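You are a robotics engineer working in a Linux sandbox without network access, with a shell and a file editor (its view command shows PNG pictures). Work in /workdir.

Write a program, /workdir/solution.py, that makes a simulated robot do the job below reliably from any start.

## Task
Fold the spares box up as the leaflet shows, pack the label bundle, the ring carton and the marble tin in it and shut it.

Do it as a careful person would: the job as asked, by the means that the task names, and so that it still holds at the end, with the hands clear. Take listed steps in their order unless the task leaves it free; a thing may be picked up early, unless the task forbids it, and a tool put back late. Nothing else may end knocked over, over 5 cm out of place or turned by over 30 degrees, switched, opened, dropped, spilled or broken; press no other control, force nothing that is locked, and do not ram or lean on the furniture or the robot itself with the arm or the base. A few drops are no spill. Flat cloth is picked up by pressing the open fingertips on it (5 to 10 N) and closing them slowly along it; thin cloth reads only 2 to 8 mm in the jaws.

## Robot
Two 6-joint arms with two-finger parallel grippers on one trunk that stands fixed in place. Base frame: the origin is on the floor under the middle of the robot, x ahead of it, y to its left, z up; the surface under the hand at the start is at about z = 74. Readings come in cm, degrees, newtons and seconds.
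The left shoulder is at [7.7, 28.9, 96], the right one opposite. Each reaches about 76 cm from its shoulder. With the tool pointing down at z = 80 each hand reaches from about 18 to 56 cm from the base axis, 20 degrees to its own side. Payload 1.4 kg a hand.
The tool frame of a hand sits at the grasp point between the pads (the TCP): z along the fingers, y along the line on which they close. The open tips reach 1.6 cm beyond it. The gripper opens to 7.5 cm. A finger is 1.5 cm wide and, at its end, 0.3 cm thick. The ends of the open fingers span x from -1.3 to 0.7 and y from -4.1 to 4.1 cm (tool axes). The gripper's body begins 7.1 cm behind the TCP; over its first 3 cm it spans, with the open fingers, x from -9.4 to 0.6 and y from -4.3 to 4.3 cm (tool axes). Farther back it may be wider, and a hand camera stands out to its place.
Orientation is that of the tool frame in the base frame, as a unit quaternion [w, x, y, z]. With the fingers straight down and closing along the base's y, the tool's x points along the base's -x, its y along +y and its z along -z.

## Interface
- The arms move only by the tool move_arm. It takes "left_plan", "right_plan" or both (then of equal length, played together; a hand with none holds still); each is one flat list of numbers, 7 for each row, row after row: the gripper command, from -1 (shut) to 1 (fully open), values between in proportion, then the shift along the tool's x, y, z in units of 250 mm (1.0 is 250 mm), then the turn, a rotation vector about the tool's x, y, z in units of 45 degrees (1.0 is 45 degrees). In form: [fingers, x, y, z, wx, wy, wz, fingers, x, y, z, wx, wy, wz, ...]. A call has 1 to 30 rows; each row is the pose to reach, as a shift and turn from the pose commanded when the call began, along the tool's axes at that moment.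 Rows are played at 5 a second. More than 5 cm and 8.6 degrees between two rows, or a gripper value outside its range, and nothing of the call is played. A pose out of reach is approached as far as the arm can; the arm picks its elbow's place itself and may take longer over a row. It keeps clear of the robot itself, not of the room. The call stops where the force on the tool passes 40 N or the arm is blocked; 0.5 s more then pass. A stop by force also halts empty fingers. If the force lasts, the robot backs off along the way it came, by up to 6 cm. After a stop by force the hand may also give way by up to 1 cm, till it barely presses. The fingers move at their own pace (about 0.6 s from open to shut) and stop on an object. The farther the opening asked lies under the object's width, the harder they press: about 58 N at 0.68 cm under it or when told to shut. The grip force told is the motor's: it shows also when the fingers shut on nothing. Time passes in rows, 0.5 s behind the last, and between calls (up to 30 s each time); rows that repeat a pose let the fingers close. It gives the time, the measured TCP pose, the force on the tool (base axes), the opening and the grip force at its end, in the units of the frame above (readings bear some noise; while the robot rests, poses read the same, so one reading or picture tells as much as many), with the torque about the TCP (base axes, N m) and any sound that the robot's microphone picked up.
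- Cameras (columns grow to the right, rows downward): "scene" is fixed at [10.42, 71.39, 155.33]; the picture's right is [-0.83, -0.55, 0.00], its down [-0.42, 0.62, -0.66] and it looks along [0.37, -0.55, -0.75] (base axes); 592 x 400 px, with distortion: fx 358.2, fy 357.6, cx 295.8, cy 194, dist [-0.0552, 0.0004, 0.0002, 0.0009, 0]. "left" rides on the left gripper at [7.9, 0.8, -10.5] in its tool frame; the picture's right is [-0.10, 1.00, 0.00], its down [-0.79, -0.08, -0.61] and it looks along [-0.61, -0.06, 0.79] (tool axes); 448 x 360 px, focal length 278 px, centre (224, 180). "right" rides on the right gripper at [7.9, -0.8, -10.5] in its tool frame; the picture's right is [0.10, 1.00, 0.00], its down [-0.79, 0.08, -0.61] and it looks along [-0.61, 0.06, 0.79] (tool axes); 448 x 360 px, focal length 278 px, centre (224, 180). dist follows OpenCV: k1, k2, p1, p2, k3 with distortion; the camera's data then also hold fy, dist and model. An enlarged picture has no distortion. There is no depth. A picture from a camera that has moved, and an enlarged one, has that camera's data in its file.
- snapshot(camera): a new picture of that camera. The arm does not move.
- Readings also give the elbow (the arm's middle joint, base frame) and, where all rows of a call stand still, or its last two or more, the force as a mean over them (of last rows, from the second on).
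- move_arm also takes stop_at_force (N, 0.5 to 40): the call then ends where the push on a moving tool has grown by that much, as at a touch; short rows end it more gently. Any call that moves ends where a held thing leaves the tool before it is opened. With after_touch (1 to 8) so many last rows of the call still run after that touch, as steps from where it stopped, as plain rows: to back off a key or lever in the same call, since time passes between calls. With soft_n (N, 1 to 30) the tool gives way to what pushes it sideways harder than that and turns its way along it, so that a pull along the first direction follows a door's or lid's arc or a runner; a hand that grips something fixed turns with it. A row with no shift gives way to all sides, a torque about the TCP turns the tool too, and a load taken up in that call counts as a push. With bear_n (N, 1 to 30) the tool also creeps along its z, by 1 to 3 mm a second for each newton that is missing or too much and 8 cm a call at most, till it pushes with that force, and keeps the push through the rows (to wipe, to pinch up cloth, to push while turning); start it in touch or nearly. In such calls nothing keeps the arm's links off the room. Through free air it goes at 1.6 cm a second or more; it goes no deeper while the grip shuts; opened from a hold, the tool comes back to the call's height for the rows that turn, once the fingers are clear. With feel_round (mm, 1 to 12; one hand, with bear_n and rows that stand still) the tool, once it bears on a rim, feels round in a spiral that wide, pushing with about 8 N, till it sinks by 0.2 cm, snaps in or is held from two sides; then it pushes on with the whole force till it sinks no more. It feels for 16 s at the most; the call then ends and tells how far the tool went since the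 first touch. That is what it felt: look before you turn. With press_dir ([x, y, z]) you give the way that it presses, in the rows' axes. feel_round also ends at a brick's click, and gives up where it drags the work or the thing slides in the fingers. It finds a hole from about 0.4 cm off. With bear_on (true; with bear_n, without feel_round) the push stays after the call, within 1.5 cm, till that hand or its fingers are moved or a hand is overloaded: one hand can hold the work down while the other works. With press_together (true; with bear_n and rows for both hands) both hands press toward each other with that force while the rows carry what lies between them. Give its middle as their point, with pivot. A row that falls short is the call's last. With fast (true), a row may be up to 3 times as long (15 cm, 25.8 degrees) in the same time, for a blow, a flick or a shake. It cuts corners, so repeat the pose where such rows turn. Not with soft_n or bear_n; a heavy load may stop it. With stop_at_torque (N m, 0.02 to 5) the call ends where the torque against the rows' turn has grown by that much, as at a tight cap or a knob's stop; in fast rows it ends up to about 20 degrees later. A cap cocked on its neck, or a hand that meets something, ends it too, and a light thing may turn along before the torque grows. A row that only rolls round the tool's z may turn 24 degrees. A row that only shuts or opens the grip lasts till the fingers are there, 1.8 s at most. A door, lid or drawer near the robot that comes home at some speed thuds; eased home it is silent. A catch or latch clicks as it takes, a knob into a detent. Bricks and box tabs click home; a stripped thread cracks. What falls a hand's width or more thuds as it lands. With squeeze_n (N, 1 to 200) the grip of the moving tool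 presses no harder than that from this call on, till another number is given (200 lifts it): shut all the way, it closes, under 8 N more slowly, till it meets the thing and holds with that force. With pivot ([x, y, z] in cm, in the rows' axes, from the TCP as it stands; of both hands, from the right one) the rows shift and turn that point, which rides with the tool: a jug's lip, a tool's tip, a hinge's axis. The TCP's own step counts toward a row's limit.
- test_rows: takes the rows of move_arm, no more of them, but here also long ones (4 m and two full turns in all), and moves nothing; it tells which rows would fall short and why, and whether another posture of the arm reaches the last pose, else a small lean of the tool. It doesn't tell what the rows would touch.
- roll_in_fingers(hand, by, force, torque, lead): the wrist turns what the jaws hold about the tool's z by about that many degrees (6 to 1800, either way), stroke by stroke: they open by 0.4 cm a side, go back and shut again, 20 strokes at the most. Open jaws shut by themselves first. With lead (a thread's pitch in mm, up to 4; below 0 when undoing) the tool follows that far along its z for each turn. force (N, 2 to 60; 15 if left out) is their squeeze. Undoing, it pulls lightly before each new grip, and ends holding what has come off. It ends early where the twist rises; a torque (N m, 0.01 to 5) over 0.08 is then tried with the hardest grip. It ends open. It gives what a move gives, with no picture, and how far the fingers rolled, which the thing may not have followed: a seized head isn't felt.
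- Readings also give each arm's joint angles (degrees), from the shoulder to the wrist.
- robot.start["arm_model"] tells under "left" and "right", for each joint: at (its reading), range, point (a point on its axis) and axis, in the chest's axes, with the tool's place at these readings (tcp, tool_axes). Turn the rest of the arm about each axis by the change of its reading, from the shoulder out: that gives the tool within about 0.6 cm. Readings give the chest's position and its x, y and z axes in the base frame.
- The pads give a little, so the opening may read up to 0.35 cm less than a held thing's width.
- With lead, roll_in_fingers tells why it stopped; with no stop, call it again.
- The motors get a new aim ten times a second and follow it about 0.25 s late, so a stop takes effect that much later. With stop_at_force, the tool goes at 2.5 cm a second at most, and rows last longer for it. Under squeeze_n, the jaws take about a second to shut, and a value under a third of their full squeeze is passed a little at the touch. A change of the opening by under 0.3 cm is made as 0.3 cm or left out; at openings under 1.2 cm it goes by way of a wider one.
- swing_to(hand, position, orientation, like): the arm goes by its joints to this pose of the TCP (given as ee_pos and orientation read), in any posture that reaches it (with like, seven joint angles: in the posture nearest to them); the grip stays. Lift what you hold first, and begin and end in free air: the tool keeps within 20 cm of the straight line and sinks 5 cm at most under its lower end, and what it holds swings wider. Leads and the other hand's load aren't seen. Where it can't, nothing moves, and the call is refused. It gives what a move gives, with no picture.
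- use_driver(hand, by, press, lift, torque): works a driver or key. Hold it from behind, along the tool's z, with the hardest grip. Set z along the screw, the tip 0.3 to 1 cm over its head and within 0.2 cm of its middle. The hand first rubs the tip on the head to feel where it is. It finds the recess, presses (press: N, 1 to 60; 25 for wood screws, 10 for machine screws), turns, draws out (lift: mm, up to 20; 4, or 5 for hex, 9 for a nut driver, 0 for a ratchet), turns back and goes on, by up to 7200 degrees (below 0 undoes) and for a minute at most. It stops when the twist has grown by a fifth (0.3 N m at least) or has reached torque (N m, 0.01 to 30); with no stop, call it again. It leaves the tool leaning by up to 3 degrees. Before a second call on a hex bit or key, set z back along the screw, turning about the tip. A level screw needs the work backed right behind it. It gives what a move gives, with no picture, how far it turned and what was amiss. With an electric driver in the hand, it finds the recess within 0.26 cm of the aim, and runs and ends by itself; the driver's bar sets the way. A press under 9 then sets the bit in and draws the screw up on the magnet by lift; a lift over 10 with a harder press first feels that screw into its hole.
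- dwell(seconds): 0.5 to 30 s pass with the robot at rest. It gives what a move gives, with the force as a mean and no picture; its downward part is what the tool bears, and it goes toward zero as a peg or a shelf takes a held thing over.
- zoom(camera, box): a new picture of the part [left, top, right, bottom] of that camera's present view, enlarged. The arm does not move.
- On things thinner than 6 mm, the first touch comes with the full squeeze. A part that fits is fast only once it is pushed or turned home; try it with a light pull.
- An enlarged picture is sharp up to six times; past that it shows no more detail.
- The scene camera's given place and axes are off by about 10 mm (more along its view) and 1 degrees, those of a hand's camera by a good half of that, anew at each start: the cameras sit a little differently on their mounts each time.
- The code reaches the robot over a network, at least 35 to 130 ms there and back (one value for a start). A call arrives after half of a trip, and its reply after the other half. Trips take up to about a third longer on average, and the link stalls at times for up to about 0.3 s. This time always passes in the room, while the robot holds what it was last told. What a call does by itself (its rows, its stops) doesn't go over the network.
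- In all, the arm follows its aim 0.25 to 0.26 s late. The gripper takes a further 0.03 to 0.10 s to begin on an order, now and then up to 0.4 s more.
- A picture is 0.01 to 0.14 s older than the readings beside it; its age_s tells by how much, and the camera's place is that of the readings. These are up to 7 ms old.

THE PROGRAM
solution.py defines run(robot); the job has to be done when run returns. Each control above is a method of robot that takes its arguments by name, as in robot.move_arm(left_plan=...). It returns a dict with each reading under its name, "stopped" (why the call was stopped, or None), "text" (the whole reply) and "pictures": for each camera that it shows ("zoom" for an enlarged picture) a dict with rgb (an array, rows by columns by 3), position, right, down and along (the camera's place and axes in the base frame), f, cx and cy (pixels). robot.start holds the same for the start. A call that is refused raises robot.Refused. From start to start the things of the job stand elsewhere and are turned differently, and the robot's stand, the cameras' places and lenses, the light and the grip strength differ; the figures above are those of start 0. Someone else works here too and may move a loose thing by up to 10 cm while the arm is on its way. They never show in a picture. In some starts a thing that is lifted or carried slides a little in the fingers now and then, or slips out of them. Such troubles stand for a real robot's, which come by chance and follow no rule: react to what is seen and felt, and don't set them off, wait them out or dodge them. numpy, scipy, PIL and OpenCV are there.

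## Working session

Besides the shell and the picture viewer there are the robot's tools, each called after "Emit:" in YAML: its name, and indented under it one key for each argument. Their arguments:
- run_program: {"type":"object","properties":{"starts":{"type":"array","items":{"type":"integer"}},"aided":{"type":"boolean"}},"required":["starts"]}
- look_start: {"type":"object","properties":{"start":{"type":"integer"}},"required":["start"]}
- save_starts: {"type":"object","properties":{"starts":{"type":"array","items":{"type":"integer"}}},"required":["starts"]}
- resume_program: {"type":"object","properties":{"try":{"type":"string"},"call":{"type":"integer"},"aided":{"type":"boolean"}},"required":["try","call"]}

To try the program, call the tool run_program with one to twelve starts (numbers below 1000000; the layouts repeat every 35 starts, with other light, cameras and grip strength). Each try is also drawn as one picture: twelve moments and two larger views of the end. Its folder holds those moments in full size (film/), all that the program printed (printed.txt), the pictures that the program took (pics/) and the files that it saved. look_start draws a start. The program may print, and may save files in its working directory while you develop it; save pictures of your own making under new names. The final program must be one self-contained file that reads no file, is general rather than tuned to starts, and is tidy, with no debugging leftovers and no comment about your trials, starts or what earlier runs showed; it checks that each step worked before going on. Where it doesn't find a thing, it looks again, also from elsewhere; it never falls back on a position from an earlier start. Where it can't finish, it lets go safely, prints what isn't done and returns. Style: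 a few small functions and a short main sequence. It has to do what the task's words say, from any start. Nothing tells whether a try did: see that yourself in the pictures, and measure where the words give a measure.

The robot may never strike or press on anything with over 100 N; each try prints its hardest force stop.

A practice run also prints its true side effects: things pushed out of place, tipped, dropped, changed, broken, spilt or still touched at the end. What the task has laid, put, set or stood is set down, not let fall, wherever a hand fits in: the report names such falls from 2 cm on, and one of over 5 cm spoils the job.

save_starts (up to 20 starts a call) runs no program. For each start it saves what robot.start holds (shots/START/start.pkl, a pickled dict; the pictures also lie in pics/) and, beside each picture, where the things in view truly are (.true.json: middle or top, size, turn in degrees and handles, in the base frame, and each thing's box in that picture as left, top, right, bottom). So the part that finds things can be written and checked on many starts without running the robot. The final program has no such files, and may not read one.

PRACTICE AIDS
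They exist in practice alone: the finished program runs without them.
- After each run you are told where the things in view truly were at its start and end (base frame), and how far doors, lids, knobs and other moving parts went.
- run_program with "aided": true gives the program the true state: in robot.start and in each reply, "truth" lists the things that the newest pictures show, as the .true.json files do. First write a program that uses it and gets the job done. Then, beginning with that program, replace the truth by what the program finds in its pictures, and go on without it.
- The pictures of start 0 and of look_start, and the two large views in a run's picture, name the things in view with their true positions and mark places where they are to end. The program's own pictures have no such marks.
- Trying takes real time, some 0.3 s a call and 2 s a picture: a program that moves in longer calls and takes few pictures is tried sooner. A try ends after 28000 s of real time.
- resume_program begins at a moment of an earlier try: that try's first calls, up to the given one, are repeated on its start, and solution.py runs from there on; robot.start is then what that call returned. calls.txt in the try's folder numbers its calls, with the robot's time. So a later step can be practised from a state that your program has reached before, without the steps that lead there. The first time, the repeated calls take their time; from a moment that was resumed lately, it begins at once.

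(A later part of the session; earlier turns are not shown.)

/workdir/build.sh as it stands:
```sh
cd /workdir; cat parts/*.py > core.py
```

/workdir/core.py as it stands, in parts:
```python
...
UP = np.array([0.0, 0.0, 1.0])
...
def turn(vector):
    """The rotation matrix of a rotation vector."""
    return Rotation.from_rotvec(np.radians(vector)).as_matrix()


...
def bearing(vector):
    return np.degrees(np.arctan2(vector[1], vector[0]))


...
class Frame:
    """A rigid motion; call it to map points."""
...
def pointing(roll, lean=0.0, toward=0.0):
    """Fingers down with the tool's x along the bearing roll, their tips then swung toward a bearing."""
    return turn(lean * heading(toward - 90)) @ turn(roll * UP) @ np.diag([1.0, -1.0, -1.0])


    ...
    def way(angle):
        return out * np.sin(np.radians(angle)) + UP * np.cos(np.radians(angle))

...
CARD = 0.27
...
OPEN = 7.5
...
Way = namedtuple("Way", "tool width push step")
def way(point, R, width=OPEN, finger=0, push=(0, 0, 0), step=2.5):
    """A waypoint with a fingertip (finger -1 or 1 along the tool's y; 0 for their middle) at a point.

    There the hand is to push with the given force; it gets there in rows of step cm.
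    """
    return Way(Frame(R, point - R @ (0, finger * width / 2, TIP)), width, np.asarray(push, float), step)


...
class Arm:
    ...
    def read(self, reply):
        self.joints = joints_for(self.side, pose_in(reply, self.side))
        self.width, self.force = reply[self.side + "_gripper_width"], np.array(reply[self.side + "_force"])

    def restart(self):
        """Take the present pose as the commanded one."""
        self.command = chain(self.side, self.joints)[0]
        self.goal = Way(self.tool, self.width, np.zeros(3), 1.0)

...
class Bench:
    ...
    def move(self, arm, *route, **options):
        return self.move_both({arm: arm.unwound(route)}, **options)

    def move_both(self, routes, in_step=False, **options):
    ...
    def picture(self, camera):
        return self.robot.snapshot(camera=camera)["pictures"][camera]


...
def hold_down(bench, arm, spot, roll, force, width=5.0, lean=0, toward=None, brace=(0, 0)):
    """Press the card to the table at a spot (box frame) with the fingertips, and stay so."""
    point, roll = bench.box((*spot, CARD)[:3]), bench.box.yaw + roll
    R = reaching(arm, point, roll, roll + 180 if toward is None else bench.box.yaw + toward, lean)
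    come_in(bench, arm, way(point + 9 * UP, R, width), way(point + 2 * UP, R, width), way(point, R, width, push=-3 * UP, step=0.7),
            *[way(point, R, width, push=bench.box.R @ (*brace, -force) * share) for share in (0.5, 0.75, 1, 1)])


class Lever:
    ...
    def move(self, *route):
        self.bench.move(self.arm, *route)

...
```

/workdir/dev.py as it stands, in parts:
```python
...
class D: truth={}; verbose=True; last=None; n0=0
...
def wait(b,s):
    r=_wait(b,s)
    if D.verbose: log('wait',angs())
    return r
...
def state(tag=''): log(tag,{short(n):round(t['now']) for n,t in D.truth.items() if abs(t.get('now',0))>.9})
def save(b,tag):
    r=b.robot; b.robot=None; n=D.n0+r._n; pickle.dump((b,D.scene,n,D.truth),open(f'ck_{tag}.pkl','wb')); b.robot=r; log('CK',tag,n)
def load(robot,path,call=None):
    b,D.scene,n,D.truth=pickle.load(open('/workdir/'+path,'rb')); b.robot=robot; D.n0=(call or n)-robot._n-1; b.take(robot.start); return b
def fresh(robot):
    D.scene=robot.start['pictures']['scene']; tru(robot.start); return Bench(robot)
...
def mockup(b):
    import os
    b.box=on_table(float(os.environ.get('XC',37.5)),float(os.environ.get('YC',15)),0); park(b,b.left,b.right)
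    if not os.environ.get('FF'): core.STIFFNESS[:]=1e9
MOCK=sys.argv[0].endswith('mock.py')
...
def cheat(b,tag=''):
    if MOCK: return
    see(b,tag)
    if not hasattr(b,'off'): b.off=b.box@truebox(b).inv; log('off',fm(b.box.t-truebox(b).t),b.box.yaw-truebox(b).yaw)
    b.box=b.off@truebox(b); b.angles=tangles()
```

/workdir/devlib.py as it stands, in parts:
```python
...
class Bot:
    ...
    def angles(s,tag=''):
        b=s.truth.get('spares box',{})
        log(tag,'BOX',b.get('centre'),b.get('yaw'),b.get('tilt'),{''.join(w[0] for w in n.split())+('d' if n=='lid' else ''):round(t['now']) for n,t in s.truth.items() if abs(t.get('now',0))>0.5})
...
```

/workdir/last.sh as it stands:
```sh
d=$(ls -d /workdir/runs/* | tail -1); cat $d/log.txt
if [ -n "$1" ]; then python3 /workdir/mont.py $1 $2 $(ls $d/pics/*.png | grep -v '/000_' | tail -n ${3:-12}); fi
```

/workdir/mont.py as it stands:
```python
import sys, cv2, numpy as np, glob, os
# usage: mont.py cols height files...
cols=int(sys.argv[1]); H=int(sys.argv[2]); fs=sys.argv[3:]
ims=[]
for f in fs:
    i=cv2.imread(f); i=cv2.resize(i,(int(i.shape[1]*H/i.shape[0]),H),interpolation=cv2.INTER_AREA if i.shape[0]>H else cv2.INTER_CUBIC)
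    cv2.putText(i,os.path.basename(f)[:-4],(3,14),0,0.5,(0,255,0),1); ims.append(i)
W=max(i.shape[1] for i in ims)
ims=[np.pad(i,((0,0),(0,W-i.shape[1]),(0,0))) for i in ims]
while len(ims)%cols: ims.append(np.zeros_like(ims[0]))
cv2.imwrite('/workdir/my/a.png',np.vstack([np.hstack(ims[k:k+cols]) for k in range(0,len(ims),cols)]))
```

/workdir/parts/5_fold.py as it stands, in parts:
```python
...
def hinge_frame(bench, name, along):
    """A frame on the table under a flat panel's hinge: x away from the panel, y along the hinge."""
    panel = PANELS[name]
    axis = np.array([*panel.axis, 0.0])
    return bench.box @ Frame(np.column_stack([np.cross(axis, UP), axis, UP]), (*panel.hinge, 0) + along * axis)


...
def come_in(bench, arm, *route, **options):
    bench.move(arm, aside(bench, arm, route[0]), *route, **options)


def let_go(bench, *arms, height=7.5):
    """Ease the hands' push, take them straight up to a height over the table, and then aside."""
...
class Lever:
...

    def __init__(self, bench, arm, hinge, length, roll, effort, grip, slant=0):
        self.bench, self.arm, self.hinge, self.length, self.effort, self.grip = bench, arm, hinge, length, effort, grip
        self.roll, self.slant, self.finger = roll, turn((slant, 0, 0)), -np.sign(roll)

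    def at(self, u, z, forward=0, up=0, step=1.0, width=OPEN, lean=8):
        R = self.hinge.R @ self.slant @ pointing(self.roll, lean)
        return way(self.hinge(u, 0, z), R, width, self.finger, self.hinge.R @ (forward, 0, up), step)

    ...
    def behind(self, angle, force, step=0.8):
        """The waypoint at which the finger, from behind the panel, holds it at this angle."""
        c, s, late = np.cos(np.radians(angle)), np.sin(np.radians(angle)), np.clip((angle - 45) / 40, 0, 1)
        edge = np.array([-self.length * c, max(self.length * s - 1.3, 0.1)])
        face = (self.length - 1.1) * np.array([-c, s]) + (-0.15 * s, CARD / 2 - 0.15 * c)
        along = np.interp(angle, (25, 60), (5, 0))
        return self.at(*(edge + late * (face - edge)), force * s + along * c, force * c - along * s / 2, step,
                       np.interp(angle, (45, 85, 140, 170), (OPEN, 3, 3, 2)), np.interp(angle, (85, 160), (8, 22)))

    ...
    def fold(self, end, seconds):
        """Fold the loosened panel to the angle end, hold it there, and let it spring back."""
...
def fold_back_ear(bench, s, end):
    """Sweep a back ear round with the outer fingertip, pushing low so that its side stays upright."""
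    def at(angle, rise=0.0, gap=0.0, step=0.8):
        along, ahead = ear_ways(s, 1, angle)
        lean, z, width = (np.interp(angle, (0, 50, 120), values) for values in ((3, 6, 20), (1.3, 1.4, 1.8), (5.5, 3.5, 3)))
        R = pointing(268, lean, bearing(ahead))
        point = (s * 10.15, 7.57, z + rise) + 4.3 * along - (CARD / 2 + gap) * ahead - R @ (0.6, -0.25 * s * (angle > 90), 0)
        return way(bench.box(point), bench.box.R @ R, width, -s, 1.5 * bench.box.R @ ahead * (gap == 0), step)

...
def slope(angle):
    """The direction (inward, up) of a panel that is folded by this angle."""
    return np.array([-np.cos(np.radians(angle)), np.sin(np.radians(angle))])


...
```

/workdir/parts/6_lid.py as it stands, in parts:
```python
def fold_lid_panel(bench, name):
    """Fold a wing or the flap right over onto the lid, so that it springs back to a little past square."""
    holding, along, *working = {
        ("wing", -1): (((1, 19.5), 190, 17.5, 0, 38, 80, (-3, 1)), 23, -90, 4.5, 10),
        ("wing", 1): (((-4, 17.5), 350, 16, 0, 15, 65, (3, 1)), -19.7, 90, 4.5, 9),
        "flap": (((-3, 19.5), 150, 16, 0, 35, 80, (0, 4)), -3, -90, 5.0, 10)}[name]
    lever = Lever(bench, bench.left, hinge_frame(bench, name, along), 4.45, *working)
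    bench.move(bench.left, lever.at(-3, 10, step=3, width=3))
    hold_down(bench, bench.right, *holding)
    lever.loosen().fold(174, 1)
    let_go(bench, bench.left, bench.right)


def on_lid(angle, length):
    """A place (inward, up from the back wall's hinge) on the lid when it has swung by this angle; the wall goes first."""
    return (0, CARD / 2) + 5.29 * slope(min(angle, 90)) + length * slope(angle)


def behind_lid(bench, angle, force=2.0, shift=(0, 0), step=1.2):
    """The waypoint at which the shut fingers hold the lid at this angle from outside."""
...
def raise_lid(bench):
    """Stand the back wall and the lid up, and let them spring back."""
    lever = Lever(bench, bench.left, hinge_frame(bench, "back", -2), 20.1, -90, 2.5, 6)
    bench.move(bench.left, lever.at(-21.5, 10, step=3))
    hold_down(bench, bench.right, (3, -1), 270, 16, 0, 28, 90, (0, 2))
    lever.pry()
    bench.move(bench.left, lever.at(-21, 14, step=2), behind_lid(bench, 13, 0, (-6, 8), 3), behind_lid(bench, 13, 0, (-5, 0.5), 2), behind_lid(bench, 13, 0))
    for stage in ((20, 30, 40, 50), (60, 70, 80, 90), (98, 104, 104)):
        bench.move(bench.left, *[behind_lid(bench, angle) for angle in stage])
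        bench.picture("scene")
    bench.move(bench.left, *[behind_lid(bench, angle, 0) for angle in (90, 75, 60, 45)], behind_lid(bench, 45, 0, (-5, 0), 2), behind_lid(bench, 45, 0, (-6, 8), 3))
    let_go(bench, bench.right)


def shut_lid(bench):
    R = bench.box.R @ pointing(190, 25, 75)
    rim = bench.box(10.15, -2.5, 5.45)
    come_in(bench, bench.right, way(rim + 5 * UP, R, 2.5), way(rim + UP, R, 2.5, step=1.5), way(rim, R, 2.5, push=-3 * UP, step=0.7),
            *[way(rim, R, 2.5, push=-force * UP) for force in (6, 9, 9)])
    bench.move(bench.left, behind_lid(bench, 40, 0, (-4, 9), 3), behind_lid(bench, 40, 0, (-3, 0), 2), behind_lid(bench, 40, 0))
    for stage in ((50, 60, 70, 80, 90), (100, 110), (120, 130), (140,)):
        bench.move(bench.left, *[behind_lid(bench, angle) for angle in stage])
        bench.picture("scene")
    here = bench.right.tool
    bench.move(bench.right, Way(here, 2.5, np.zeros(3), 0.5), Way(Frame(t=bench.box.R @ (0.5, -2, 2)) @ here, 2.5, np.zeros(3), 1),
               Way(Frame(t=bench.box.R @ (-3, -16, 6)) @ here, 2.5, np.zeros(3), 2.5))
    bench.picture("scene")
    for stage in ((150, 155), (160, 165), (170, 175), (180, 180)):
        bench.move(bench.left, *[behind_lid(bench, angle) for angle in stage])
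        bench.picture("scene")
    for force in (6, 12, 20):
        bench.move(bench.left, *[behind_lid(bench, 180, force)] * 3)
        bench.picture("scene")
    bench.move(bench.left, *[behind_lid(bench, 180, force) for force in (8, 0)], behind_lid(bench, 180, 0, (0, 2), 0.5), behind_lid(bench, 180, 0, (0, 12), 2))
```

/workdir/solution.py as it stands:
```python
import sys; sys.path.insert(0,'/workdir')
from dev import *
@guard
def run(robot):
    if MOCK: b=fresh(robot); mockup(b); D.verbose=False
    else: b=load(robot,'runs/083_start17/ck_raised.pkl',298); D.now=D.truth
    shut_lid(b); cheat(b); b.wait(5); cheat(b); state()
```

```bash
cd /workdir; ./last.sh 4 260 16
```

```text
298 come_in r 9.5,-3.0,5.2 e-0.7,-0.5,-0.3 F-6,-3,12 w2.5 [39.1,6.0 -1] rs=89 wt=90 lf=98 fw=90 rbe=98 ld=22 bw=25 rlw=98 llw=95 lbe=97 ls=89
299 shut_lid l -2.3,23.1,10.0 e-0.3,0.1,-0.1 F3,2,-1 w0.0 [39.1,6.0 -1 T1] 
300 shut_lid l -2.2,7.7,15.0 e-0.2,-0.5,0.1 F4,1,-1 w0.0 [39.1,6.0 -1] ld=41 bw=64
302 shut_lid l -2.1,4.4,14.6 e-0.1,-0.5,0.2 F-4,3,1 w0.0 ld=45 bw=73
304 shut_lid l -2.1,2.7,14.0 e-0.1,0.7,1.2 F-4,7,10 w0.0 [39.1,5.9 0] ld=47 bw=78
306 shut_lid l -2.1,2.2,13.9 e-0.1,1.5,2.2 F-4,10,15 w0.0 [39.2,5.7 1] lf=97
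308 shut_lid r 6.8,-19.0,11.1 e0.2,-0.0,-0.0 F4,1,-0 w2.5 [41.6,-8.0 3] ld=31 lf=85 bw=48
310 shut_lid l -1.6,-0.7,9.8 e0.4,-0.1,0.2 F-1,2,3 w0.0 [41.6,-8.3 2] ld=40 bw=43
  pic [41.7,-8.4 2] 
312 shut_lid l -1.5,-1.3,8.4 e0.5,-0.1,0.4 F-0,2,6 w0.0 [41.6,-8.4 2 T3] ld=64 lf=86 bw=27
314 shut_lid l -1.5,-1.3,6.5 e0.5,0.2,0.1 F1,2,6 w0.0 [41.6,-8.1 2 T17] ld=88 lf=87 bw=20
316 shut_lid l -1.5,-1.4,6.2 e0.5,0.2,0.6 F-1,3,8 w0.0 [41.7,-8.2 2 T15] ld=91 lf=89 lbe=98 bw=15
318 shut_lid l -1.5,-1.3,6.1 e0.5,0.3,0.5 F-4,4,14 w0.0 [41.7,-8.2 2 T14] 
320 shut_lid l -1.5,-1.3,6.0 e0.5,0.3,0.4 F-3,3,18 w0.0 lf=91
322 shut_lid l -1.6,-1.2,5.8 e0.4,0.4,0.3 F-2,4,27 w0.0 lf=94
324 shut_lid l -1.8,-1.7,17.5 e0.2,-0.1,-0.1 F1,1,0 w0.0 [41.6,-8.7 4 T7] ld=55 lbe=97 bw=35
see  ld=52 bw=33
wait ld=50 bw=31
see  
 {'bw': 31, 'ls': 89, 'fw': 90, 'lbe': 97, 'wt': 90, 'rs': 89, 'lfe': 90, 'iw': 89, 'rbe': 97, 'rfe': 90, 'ld': 50, 'llw': 95, 'rlw': 98, 'lf': 94}
```

```bash
cd /workdir; python3 - <<'E'
import cv2,glob,numpy as np
fs=sorted(glob.glob('runs/084_start17/pics/*_scene.png'))[:6]
ims=[cv2.resize(cv2.imread(f)[40:260,190:420],None,fx=2.2,fy=2.2,interpolation=cv2.INTER_CUBIC) for f in fs]
cv2.imwrite('my/a.png',np.vstack([np.hstack(ims[:3]),np.hstack(ims[3:6])])); print(fs)
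E
```

```text
['runs/084_start17/pics/362_scene.png', 'runs/084_start17/pics/364_scene.png', 'runs/084_start17/pics/366_scene.png', 'runs/084_start17/pics/368_scene.png', 'runs/084_start17/pics/370_scene.png', 'runs/084_start17/pics/372_scene.png']
```

View /workdir/my/a.png

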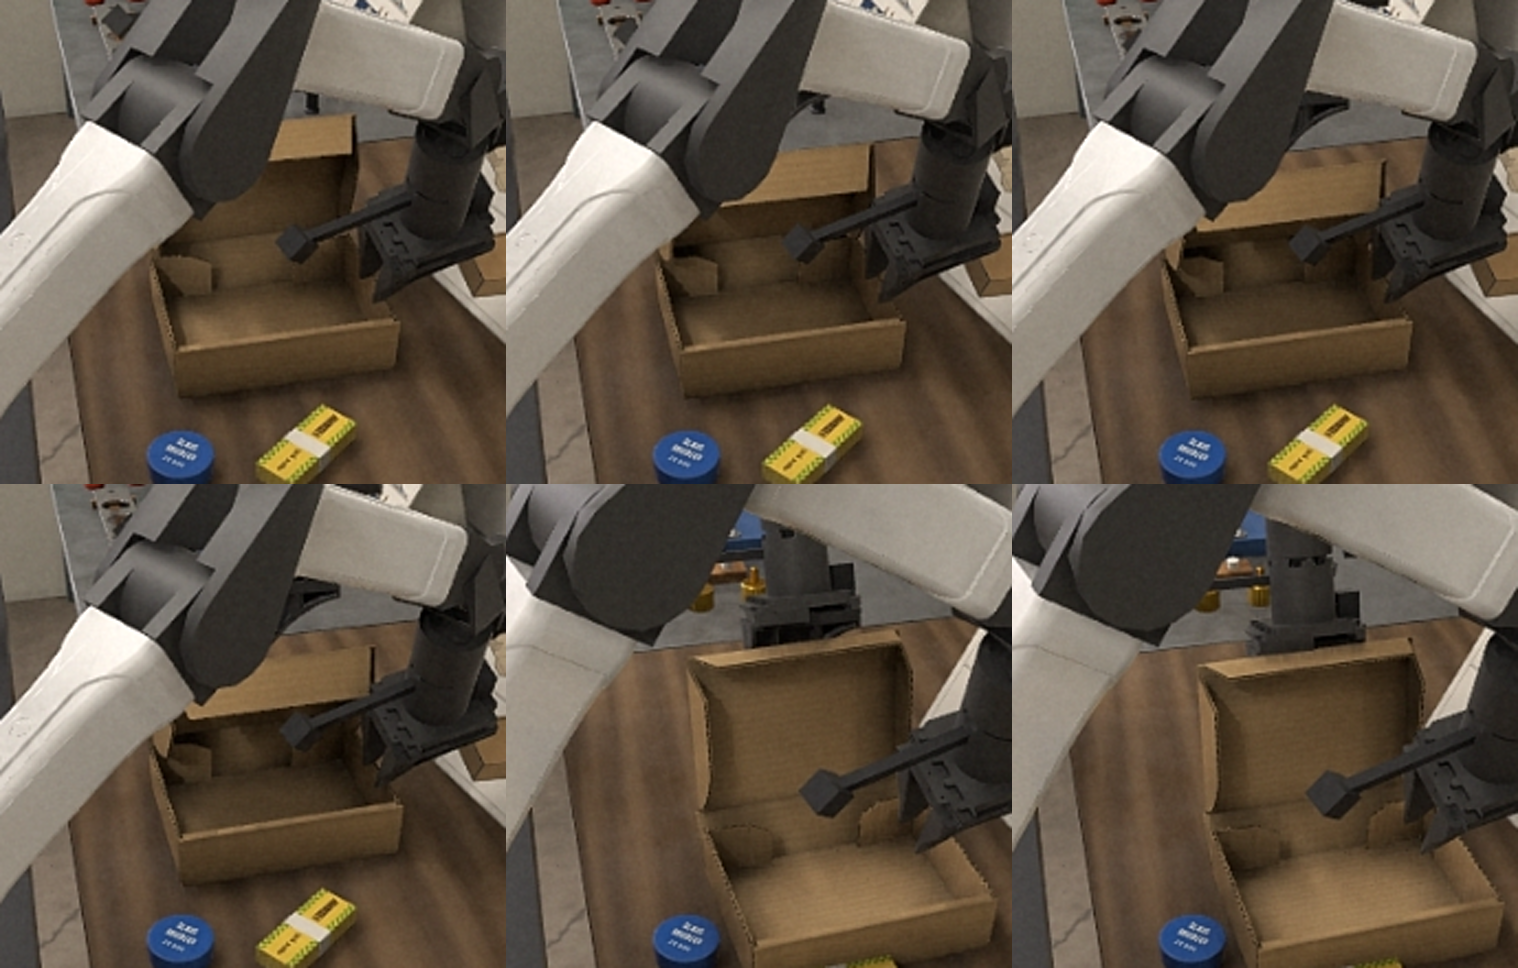

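```bash
cd /workdir; python3 - <<'E'
s=open('parts/6_lid.py').read()
a=s.index("    R = bench.box.R @ pointing(190, 25, 75)"); b=s.index("    bench.move(bench.left, behind_lid(bench, 40, 0, (-4, 9), 3)")
s=s[:a]+"    hold_down(bench, bench.right, (10.5, -3.2, 5.45), 180, 10, 0, 43, 90)\n"+s[b:]
a=s.index("    here = bench.right.tool"); b=s.index("    bench.picture(\"scene\")\n    for stage in ((150")
s=s[:a]+'''    here = bench.right.tool
    bench.move(bench.right, Way(here, 0, np.zeros(3), 0.5), Way(Frame(t=bench.box.R @ (0, -2.5, 3)) @ here, 0, np.zeros(3), 1),
               Way(Frame(t=bench.box.R @ (-3, -14, 6)) @ here, 0, np.zeros(3), 2.5))
'''+s[b:]
s=s.replace("behind_lid(bench, 40, 0, (-4, 9), 3)","behind_lid(bench, 40, 0, (-5, 6), 3)")
open('parts/6_lid.py','w').write(s)
E
sh build.sh; FF=1 GAP=2.0 YC=5.7 XC=38.8 python3 mock.py 17
```

```text
start 17 calls 29
```

Emit:
resume_program:
  try: "runs/083_start17"
  call: 298
  aided: true

```text
start 17: the program ran to its end; ended at 720 s after 30 calls; force stops 0; side effects: none; picture: runs/085_start17/film.png
truly, at the start (base frame, cm): spares box middle [37.7, 15.2, 74.1], turned -9.0 degrees; label bundle middle [38.2, -11.5, 74.9], turned -142.0 degrees; spares box inside top [37.8, 15.3, 74.3], turned -9.0 degrees; ring carton middle [27.7, -28.0, 75.0], turned -120.0 degrees; marble tin middle [27.5, -10.7, 75.0], turned -42.0 degrees; spares box back wall middle [39.4, 25.6, 74.1], turned to 0.0 degrees (shut 90.0, open 0.0); spares box left side middle [25.1, 17.2, 74.1], turned to 0.0 degrees (shut 90.0, open 0.0); spares box front wall middle [36.1, 4.7, 74.1], turned to -0.0 degrees (shut 90.0, open 0.0); spares box left back ear middle [26.7, 27.5, 74.1], turned to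 0.0 degrees (shut 90.0, open 0.0); spares box wall top middle [35.6, 1.8, 74.1], turned to -0.0 degrees (shut 90.0, open 0.0); spares box right side middle [50.4, 13.2, 74.1], turned to 0.0 degrees (shut 90.0, open 0.0); spares box left front ear middle [23.4, 6.8, 74.1], turned to -0.0 degrees (shut 90.0, open 0.0); spares box inner wall middle [35.1, -1.1, 74.1], turned to 0.0 degrees (shut 90.0, open 0.0); spares box right back ear middle [52.0, 23.6, 74.1], turned to 0.0 degrees (shut 90.0, open 0.0); spares box right front ear middle [48.7, 2.8, 74.1], turned to -0.0 degrees (shut 90.0, open 0.0); spares box lid middle [40.9, 35.6, 74.1], turned to 0.0 degrees (shut 90.0, open 0.0)
truly, at the end (base frame, cm): spares box middle [39.1, 5.5, 74.1], turned 0.0 degrees; label bundle middle [38.2, -11.5, 74.9], turned -142.0 degrees; spares box inside top [39.1, 5.6, 74.3], turned 0.0 degrees; ring carton middle [27.7, -28.0, 75.0], turned -120.0 degrees; marble tin middle [27.5, -10.7, 75.0], turned -42.0 degrees; spares box lid flap middle [39.1, 11.6, 91.9], turned to 98.3 degrees (shut 90.0, open 0.0); spares box lid middle [39.1, 15.2, 85.4], turned to 52.7 degrees (shut 90.0, open 0.0); spares box left lid wing middle [29.6, 13.1, 85.3], turned to 94.8 degrees (shut 90.0, open 0.0); spares box wall top middle [39.2, -2.1, 79.5], turned to 90.0 degrees (shut 90.0, open 0.0); spares box front wall middle [39.2, -2.5, 76.8], turned to 89.5 degrees (shut 90.0, open 0.0); spares box inner wall middle [39.2, -1.7, 76.8], turned to 89.2 degrees (shut 90.0, open 0.0); spares box right lid wing middle [48.5, 13.2, 85.3], turned to 98.1 degrees (shut 90.0, open 0.0); spares box left side middle [29.0, 5.4, 76.8], turned to 89.9 degrees (shut 90.0, open 0.0); spares box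 left back ear middle [31.9, 13.0, 76.8], turned to 90.3 degrees (shut 90.0, open 0.0); spares box back wall middle [39.1, 15.1, 76.2], turned to 49.7 degrees (shut 90.0, open 0.0); spares box right side middle [49.3, 5.5, 76.8], turned to 89.9 degrees (shut 90.0, open 0.0)
truly, parts that move: spares box back wall turns from 90 (shut) to 0 (open) degrees: 0 at the start, 0 to 90.7 on the way, 49.7 at the end; spares box left side turns from 90 (shut) to 0 (open) degrees: 0 at the start, 0 to 89.9 on the way, 89.9 at the end; spares box front wall turns from 90 (shut) to 0 (open) degrees: -0 at the start, -0 to 89.5 on the way, 89.5 at the end; spares box left back ear turns from 90 (shut) to 0 (open) degrees: 0 at the start, 0 to 97 on the way, 90.3 at the end; spares box wall top turns from 90 (shut) to 0 (open) degrees: -0 at the start, -0 to 90 on the way, 90 at the end; spares box right side turns from 90 (shut) to 0 (open) degrees: 0 at the start, 0 to 89.9 on the way, 89.9 at the end; spares box left front ear turns from 90 (shut) to 0 (open) degrees: -0 at the start, -0 to -0 on the way, -0 at the end; spares box inner wall turns from 90 (shut) to 0 (open) degrees: 0 at the start, 0 to 89.2 on the way, 89.2 at the end
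```

```bash
cd /workdir; ./last.sh 4 260 16
```

```text
298 come_in r 10.0,-3.2,4.7 e-0.5,-0.0,-0.7 F1,-0,13 w0.0 [39.2,6.0 -1] rs=89 wt=90 lf=98 iw=89 fw=90 rbe=98 ld=22 bw=25 rlw=98 llw=95 ls=89
299 shut_lid l -2.2,23.0,9.9 e-0.2,-0.0,-0.1 F3,2,-1 w0.0 [39.2,6.0 -1 T1] lbe=97
300 shut_lid l -2.0,7.8,15.1 e-0.0,-0.4,0.2 F4,1,-1 w0.0 ld=41 bw=64
302 shut_lid l -2.2,4.2,14.5 e-0.2,-0.7,0.1 F-4,1,1 w0.0 [39.2,6.0 -1] ld=46 bw=73
304 shut_lid l -2.1,1.3,12.9 e-0.1,-0.7,0.0 F-4,1,1 w0.0 ld=48 bw=85
306 shut_lid l -2.0,0.2,11.8 e0.0,-0.6,0.1 F-4,2,2 w0.0 ld=49 bw=91
308 shut_lid r 7.0,-17.2,10.5 e-0.1,0.0,-0.2 F4,-0,-0 w0.0 
310 shut_lid l -2.0,-1.1,9.6 e0.0,-0.4,-0.0 F-1,-0,3 w0.0 ld=64
312 shut_lid l -2.0,-1.5,7.8 e-0.0,-0.2,-0.2 F0,-1,4 w0.0 ld=75
314 shut_lid l -2.1,-1.7,6.0 e-0.1,-0.1,-0.4 F-1,0,3 w0.0 ld=86
316 shut_lid l -2.0,-1.6,5.4 e-0.0,-0.0,-0.2 F0,-0,4 w0.0 [39.2,6.1 -1] ld=90
318 shut_lid l -2.0,-1.4,5.3 e0.0,0.2,-0.3 F0,-1,3 w0.0 [39.2,6.2 -1] 
320 shut_lid l -2.0,-1.1,5.1 e0.0,0.5,-0.5 F-0,-0,3 w0.0 [39.2,6.4 -1] ld=92
322 shut_lid l -2.0,-0.9,4.8 e-0.0,0.7,-0.7 F0,0,11 w0.0 [39.2,6.6 -1] ld=92
324 shut_lid l -1.6,-1.8,17.7 e0.4,-0.2,0.1 F1,-0,-0 w0.0 [39.1,5.5 0] ld=53 lbe=90 bw=50
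see  
wait 
see  
 {'bw': 50, 'ls': 90, 'fw': 90, 'lbe': 90, 'wt': 90, 'rs': 90, 'lfe': 90, 'iw': 89, 'rbe': 98, 'rfe': 90, 'ld': 53, 'llw': 95, 'rlw': 98, 'lf': 98}
```

```bash
cd /workdir; ls my | head -50; ls runs/001*/pics runs/002*/pics | head -30; python3 -c "
import json;t=json.load(open('shots/17/pics/000_scene.true.json'));t=t if isinstance(t,list) else t['things']
for x in t:
    if 'flap' in x['name'] or x['name']=='spares box' or 'inside' in x['name'] or 'leaf' in x['name']: print(x)"
```

```text
a.png
body.pkl
exp_lift.py
hitM.npy
hits.pkl
ov.png
sol_sides.py
sol_sides2.py
runs/002_start0/pics:
000_left.json
000_left.png
000_right.json
000_right.png
000_scene.json
000_scene.png
001_zoom.json
001_zoom.png
002_zoom.json
002_zoom.png
003_zoom.json
003_zoom.png
004_zoom.json
004_zoom.png
005_zoom.json
005_zoom.png
{'name': 'spares box', 'centre': [37.7, 15.2, 74.1], 'size': [20.3, 15.8, 0.3], 'yaw': -9.0, 'tilt': 0, 'foot_top_z': [74.0, 74.3], 'box': [250, 147, 345, 191]}
{'name': 'spares box inside', 'top': [37.8, 15.3, 74.3], 'size': [17.6, 12.1], 'yaw': -9.0}ls: cannot access 'runs/001*/pics': No such file or directory
```

```bash
cd /workdir; python3 mont.py 3 330 runs/002_start0/pics/00[1-5]_zoom.png; ls runs | head -5
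```

```text
002_start0
003_start9
004_start9
005_start19
006_start19
```

View /workdir/my/a.png

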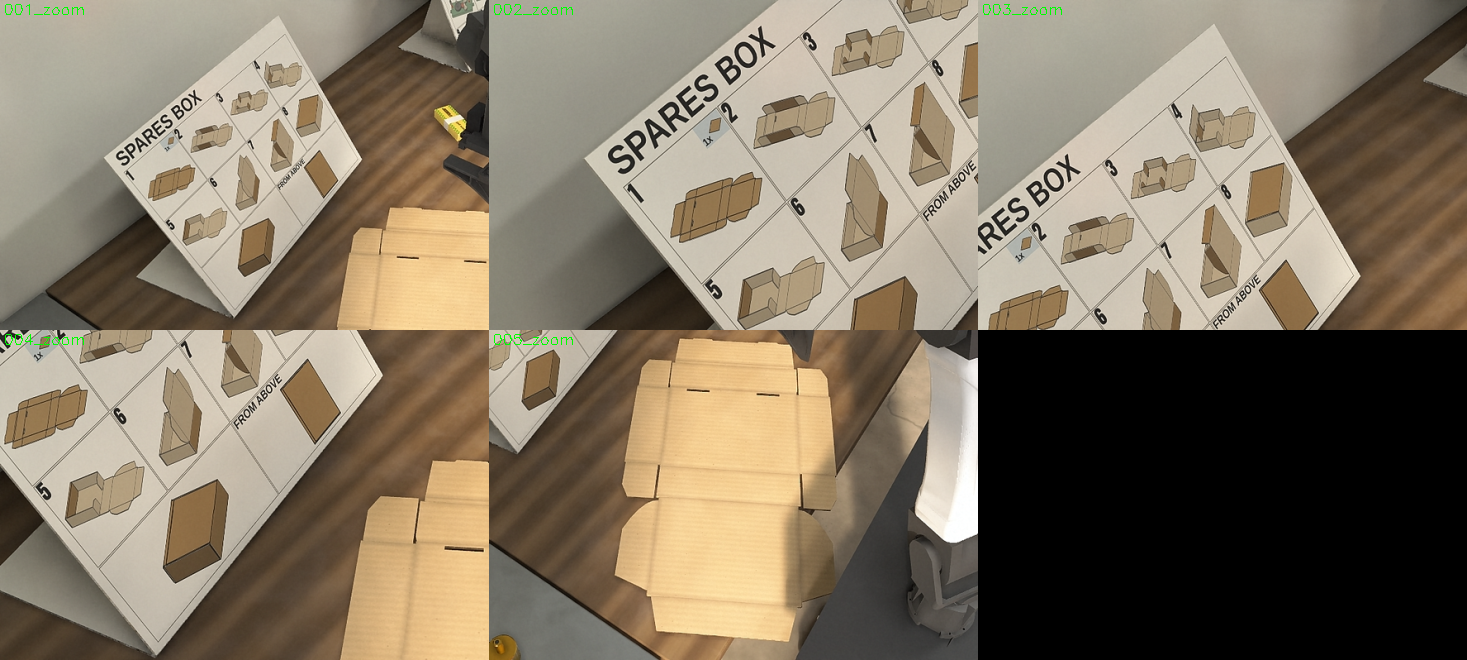

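```bash
cd /workdir; python3 - <<'E'
s=open('parts/5_fold.py').read()
s=s.replace("effort, grip, slant=0):","effort, grip, lean=8):").replace("self.roll, self.slant, self.finger = roll, turn((slant, 0, 0)), -np.sign(roll)","self.roll, self.lean, self.finger = roll, lean, -np.sign(roll)")
s=s.replace("width=OPEN, lean=8):\n        R = self.hinge.R @ self.slant @ pointing(self.roll, lean)","width=OPEN, lean=0):\n        R = self.hinge.R @ pointing(self.roll, self.lean + lean)").replace("np.interp(angle, (85, 160), (8, 22))","np.interp(angle, (85, 160), (0, 14))")
open('parts/5_fold.py','w').write(s)
s=open('parts/6_lid.py').read()
s=s.replace("def fold_lid_panel(bench, name):","def fold_lid_panel(bench, name, end):").replace("fold(174, 1)","fold(end, 0.5)")
s=s.replace("20.1, -90, 2.5, 6)\n    bench.move(bench.left, lever.at(-21.5, 10, step=3))","20.2, -90, 2.5, 6, 36)\n    bench.move(bench.left, lever.at(-26, 10, step=3), lever.at(-25, 2.5, step=2))")
s=s.replace("lever.at(-21, 14, step=2), behind_lid(bench, 13, 0, (-6, 8), 3), behind_lid(bench, 13, 0, (-5, 0.5), 2)","lever.at(-26, 8, step=2), behind_lid(bench, 13, 0, (-8, 4), 2), behind_lid(bench, 13, 0, (-6, 0.5), 2)")
s=s[:s.index("def shut_lid")]+'''def over_hinge(bench, angle, forward, down, step=0.8):
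    """The waypoint at which the left hand has one finger on the lid and the other behind the back wall."""
    hinge, tip = hinge_frame(bench, "back", -2), on_lid(angle, 4.6) - CARD / 2 * slope(angle + 90)
    span = tip - (-0.2 - np.interp(angle, (115, 150), (1.5, 0)), np.interp(angle, (115, 150, 180), (5.5, 4.2, 3.0)))
    R = hinge.R @ pointing(-90, bearing(span))
    return way(hinge(tip[0], 0, tip[1]), R, np.linalg.norm(span), -1, hinge.R @ (forward, 0, -down), step)


def on_flap(bench, angle, flap, force=0.0, gap=0.0, step=0.8):
    """The waypoint at which the right hand's rear finger holds the lid and its flap at these angles."""
    hinge, inward = hinge_frame(bench, "back", 2), slope(angle + flap + 90)
    (u, z), (forward, up) = on_lid(angle, 14.73) + 2.9 * slope(angle + flap) - (CARD / 2 + gap) * inward, force * inward
    return way(hinge(u, 0, z), hinge.R @ pointing(-90, 35, 180), 4, -1, hinge.R @ (forward, 0, up), step)


def shut_lid(bench):
    left, right = bench.left, bench.right
    hold_down(bench, right, (10.5, -3.2, 5.45), 180, 10, 0, 43, 90)
    bench.move(left, behind_lid(bench, 40, 0, (-5, 5), 3), behind_lid(bench, 40, 0, (-3, 0), 2), *[behind_lid(bench, angle) for angle in range(40, 101, 10)])
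    bench.picture("scene")
    for stage in ((115,), (125, 135), (145,)):
        bench.move(left, *[over_hinge(bench, angle, *(4 * slope(angle + 90) * (1, -1))) for angle in stage])
        bench.picture("scene")
    here = right.tool
    bench.move(right, Way(here, 0, np.zeros(3), 0.5), Way(Frame(t=bench.box.R @ (1, -3, 3)) @ here, 0, np.zeros(3), 1),
               Way(Frame(t=bench.box.R @ (0, -10, 8)) @ here, 0, np.zeros(3), 2), on_flap(bench, 140, 55, 0, 4, 2), on_flap(bench, 145, 55, 0, 0.5))
    bench.picture("scene")
    for angle, flap, force in ((148, 68, 3), (150, 80, 4), (151, 92, 5), (153, 101, 6), (160, 101, 6), (166, 99, 5)):
        bench.move_both({left: [over_hinge(bench, angle, 0.8 * force, 1)], right: [on_flap(bench, angle, flap, force)]}, in_step=True)
        bench.picture("scene")
    bench.move_both({left: [over_hinge(bench, 168, 2, 5)], right: [on_flap(bench, 166, 92, 0, 0.3), on_flap(bench, 155, 60, 0, 2)]})
    bench.picture("scene")

    def pressing(angle, force):
        u, z = on_lid(angle, 12.5) + (0, CARD / 2)
        return way(hinge_frame(bench, "back", 2)(u, 0, z), bench.box.R @ pointing(180, 20, 90), 0, 0, -force * UP, 0.8)

    bench.move(right, pressing(155, 0))
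    for angle, force in ((170, 3), (176, 4), (181, 5), (182, 8)):
        bench.move_both({left: [over_hinge(bench, min(angle, 180), 2, 1)], right: [pressing(angle, force)]}, in_step=True)
        bench.picture("scene")
    bench.move(right, pressing(180, 0), pressing(165, 0))
    bench.picture("scene")
    bench.move(left, Way(Frame(t=bench.box.R @ (0, 2, 2)) @ left.tool, left.goal.width, np.zeros(3), 1))
    bench.picture("scene")
    let_go(bench, left, right, height=14)
'''
open('parts/6_lid.py','w').write(s)
E
sh build.sh; grep -n zoom runs/080_start17/calls.txt | tail -3
cat > solution.py <<'E'
import sys; sys.path.insert(0,'/workdir')
from dev import *
def swing(bench, arm, at, end):
    come_in(bench, arm, at(75, 7.5, 1, 2.5), at(75, gap=1, step=1.5), at(90))
    bench.move(arm, *map(at, np.linspace(102, end, 5)), at(end), at(end))
    bench.move(arm, *[at(angle, gap=0.1, step=1.2) for angle in np.linspace(end, 80, 5)], at(80, 7.5, 0.3, 1.5))
@guard
def run(robot):
    if MOCK: b=fresh(robot); mockup(b); D.verbose=False
    else:
        b=load(robot,'runs/080_start17/ck_wings.pkl',246); D.now=D.truth
        for a in (b.left,b.right): a.restart()
        b.move(b.left,Way(b.left.tool,b.left.width,np.zeros(3),1))
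        cheat(b)
    D.verbose=False
    fold_lid_panel(b,'flap',102); cheat(b)
    core.swing_ear=swing
    hold_down(b,b.right,(-3,-7.5,5.6),270,12,5,42,90)
    for s in (-1,1): fold_back_ear(b,s,162)
    let_go(b,b.left,b.right,height=11); cheat(b); save(b,'ears')
    D.verbose=not MOCK
    raise_lid(b)
    cheat(b); state(); save(b,'raised')
    if not MOCK and b.angles['back']<15: return
    shut_lid(b); cheat(b); b.wait(25); cheat(b); state()
E
FF=1 GAP=2.0 YC=5.7 XC=38.8 python3 mock.py 17; cat tmp/log.txt
```

```text
227:227 507.3 s zoom
246:246 552.4 s zoom
265:265 599.4 s zoom
call 45 limit left 1.0 22 [37. 35. 95.] [-25.  32.  79.  87.  51. -34.]
start 17 calls 86
1 park l -7.8,33.3,17.0 e0.0,0.0,0.0 F0,0,-0 w7.5 r -7.8,-39.7,17.0 e0.0,-0.0,0.0 F1,1,-0 w7.5 [37.7,15.2 -9] 
CK ears 28
 {}
CK raised 46
 {}
```

```bash
cd /workdir; ls; cat solution.py; wc -l parts/*.py dev.py
```

```text
__pycache__
build.sh
coll.py
core.py
dev.py
devlib.py
fitk.py
kin.py
last.sh
lay.py
mock.py
mont.py
my
parts
pics
plan.py
rect.py
rect2.py
runs
shots
solution.py
start0
t1.py
t10.py
t11.py
t12.py
t13.py
t14.py
t15.py
t16.py
t17.py
t2.py
t3.py
t4.py
t5.py
t6.py
t7.py
t8.py
t9.py
tmp
vis.py
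import sys; sys.path.insert(0,'/workdir')
from dev import *
def swing(bench, arm, at, end):
    come_in(bench, arm, at(75, 7.5, 1, 2.5), at(75, gap=1, step=1.5), at(90))
    bench.move(arm, *map(at, np.linspace(102, end, 5)), at(end), at(end))
    bench.move(arm, *[at(angle, gap=0.1, step=1.2) for angle in np.linspace(end, 80, 5)], at(80, 7.5, 0.3, 1.5))
@guard
def run(robot):
    if MOCK: b=fresh(robot); mockup(b); D.verbose=False
    else:
        b=load(robot,'runs/080_start17/ck_wings.pkl',246); D.now=D.truth
        for a in (b.left,b.right): a.restart()
        b.move(b.left,Way(b.left.tool,b.left.width,np.zeros(3),1))
        cheat(b)
    D.verbose=False
    fold_lid_panel(b,'flap',102); cheat(b)
    core.swing_ear=swing
    hold_down(b,b.right,(-3,-7.5,5.6),270,12,5,42,90)
    for s in (-1,1): fold_back_ear(b,s,162)
    let_go(b,b.left,b.right,height=11); cheat(b); save(b,'ears')
    D.verbose=not MOCK
    raise_lid(b)
    cheat(b); state(); save(b,'raised')
    if not MOCK and b.angles['back']<15: return
    shut_lid(b); cheat(b); b.wait(25); cheat(b); state()
  133 parts/1_geo.py
  236 parts/2_vis.py
  151 parts/3_ctl.py
  138 parts/4_cal.py
  248 parts/5_fold.py
   87 parts/6_lid.py
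  100 dev.py
 1093 total
```

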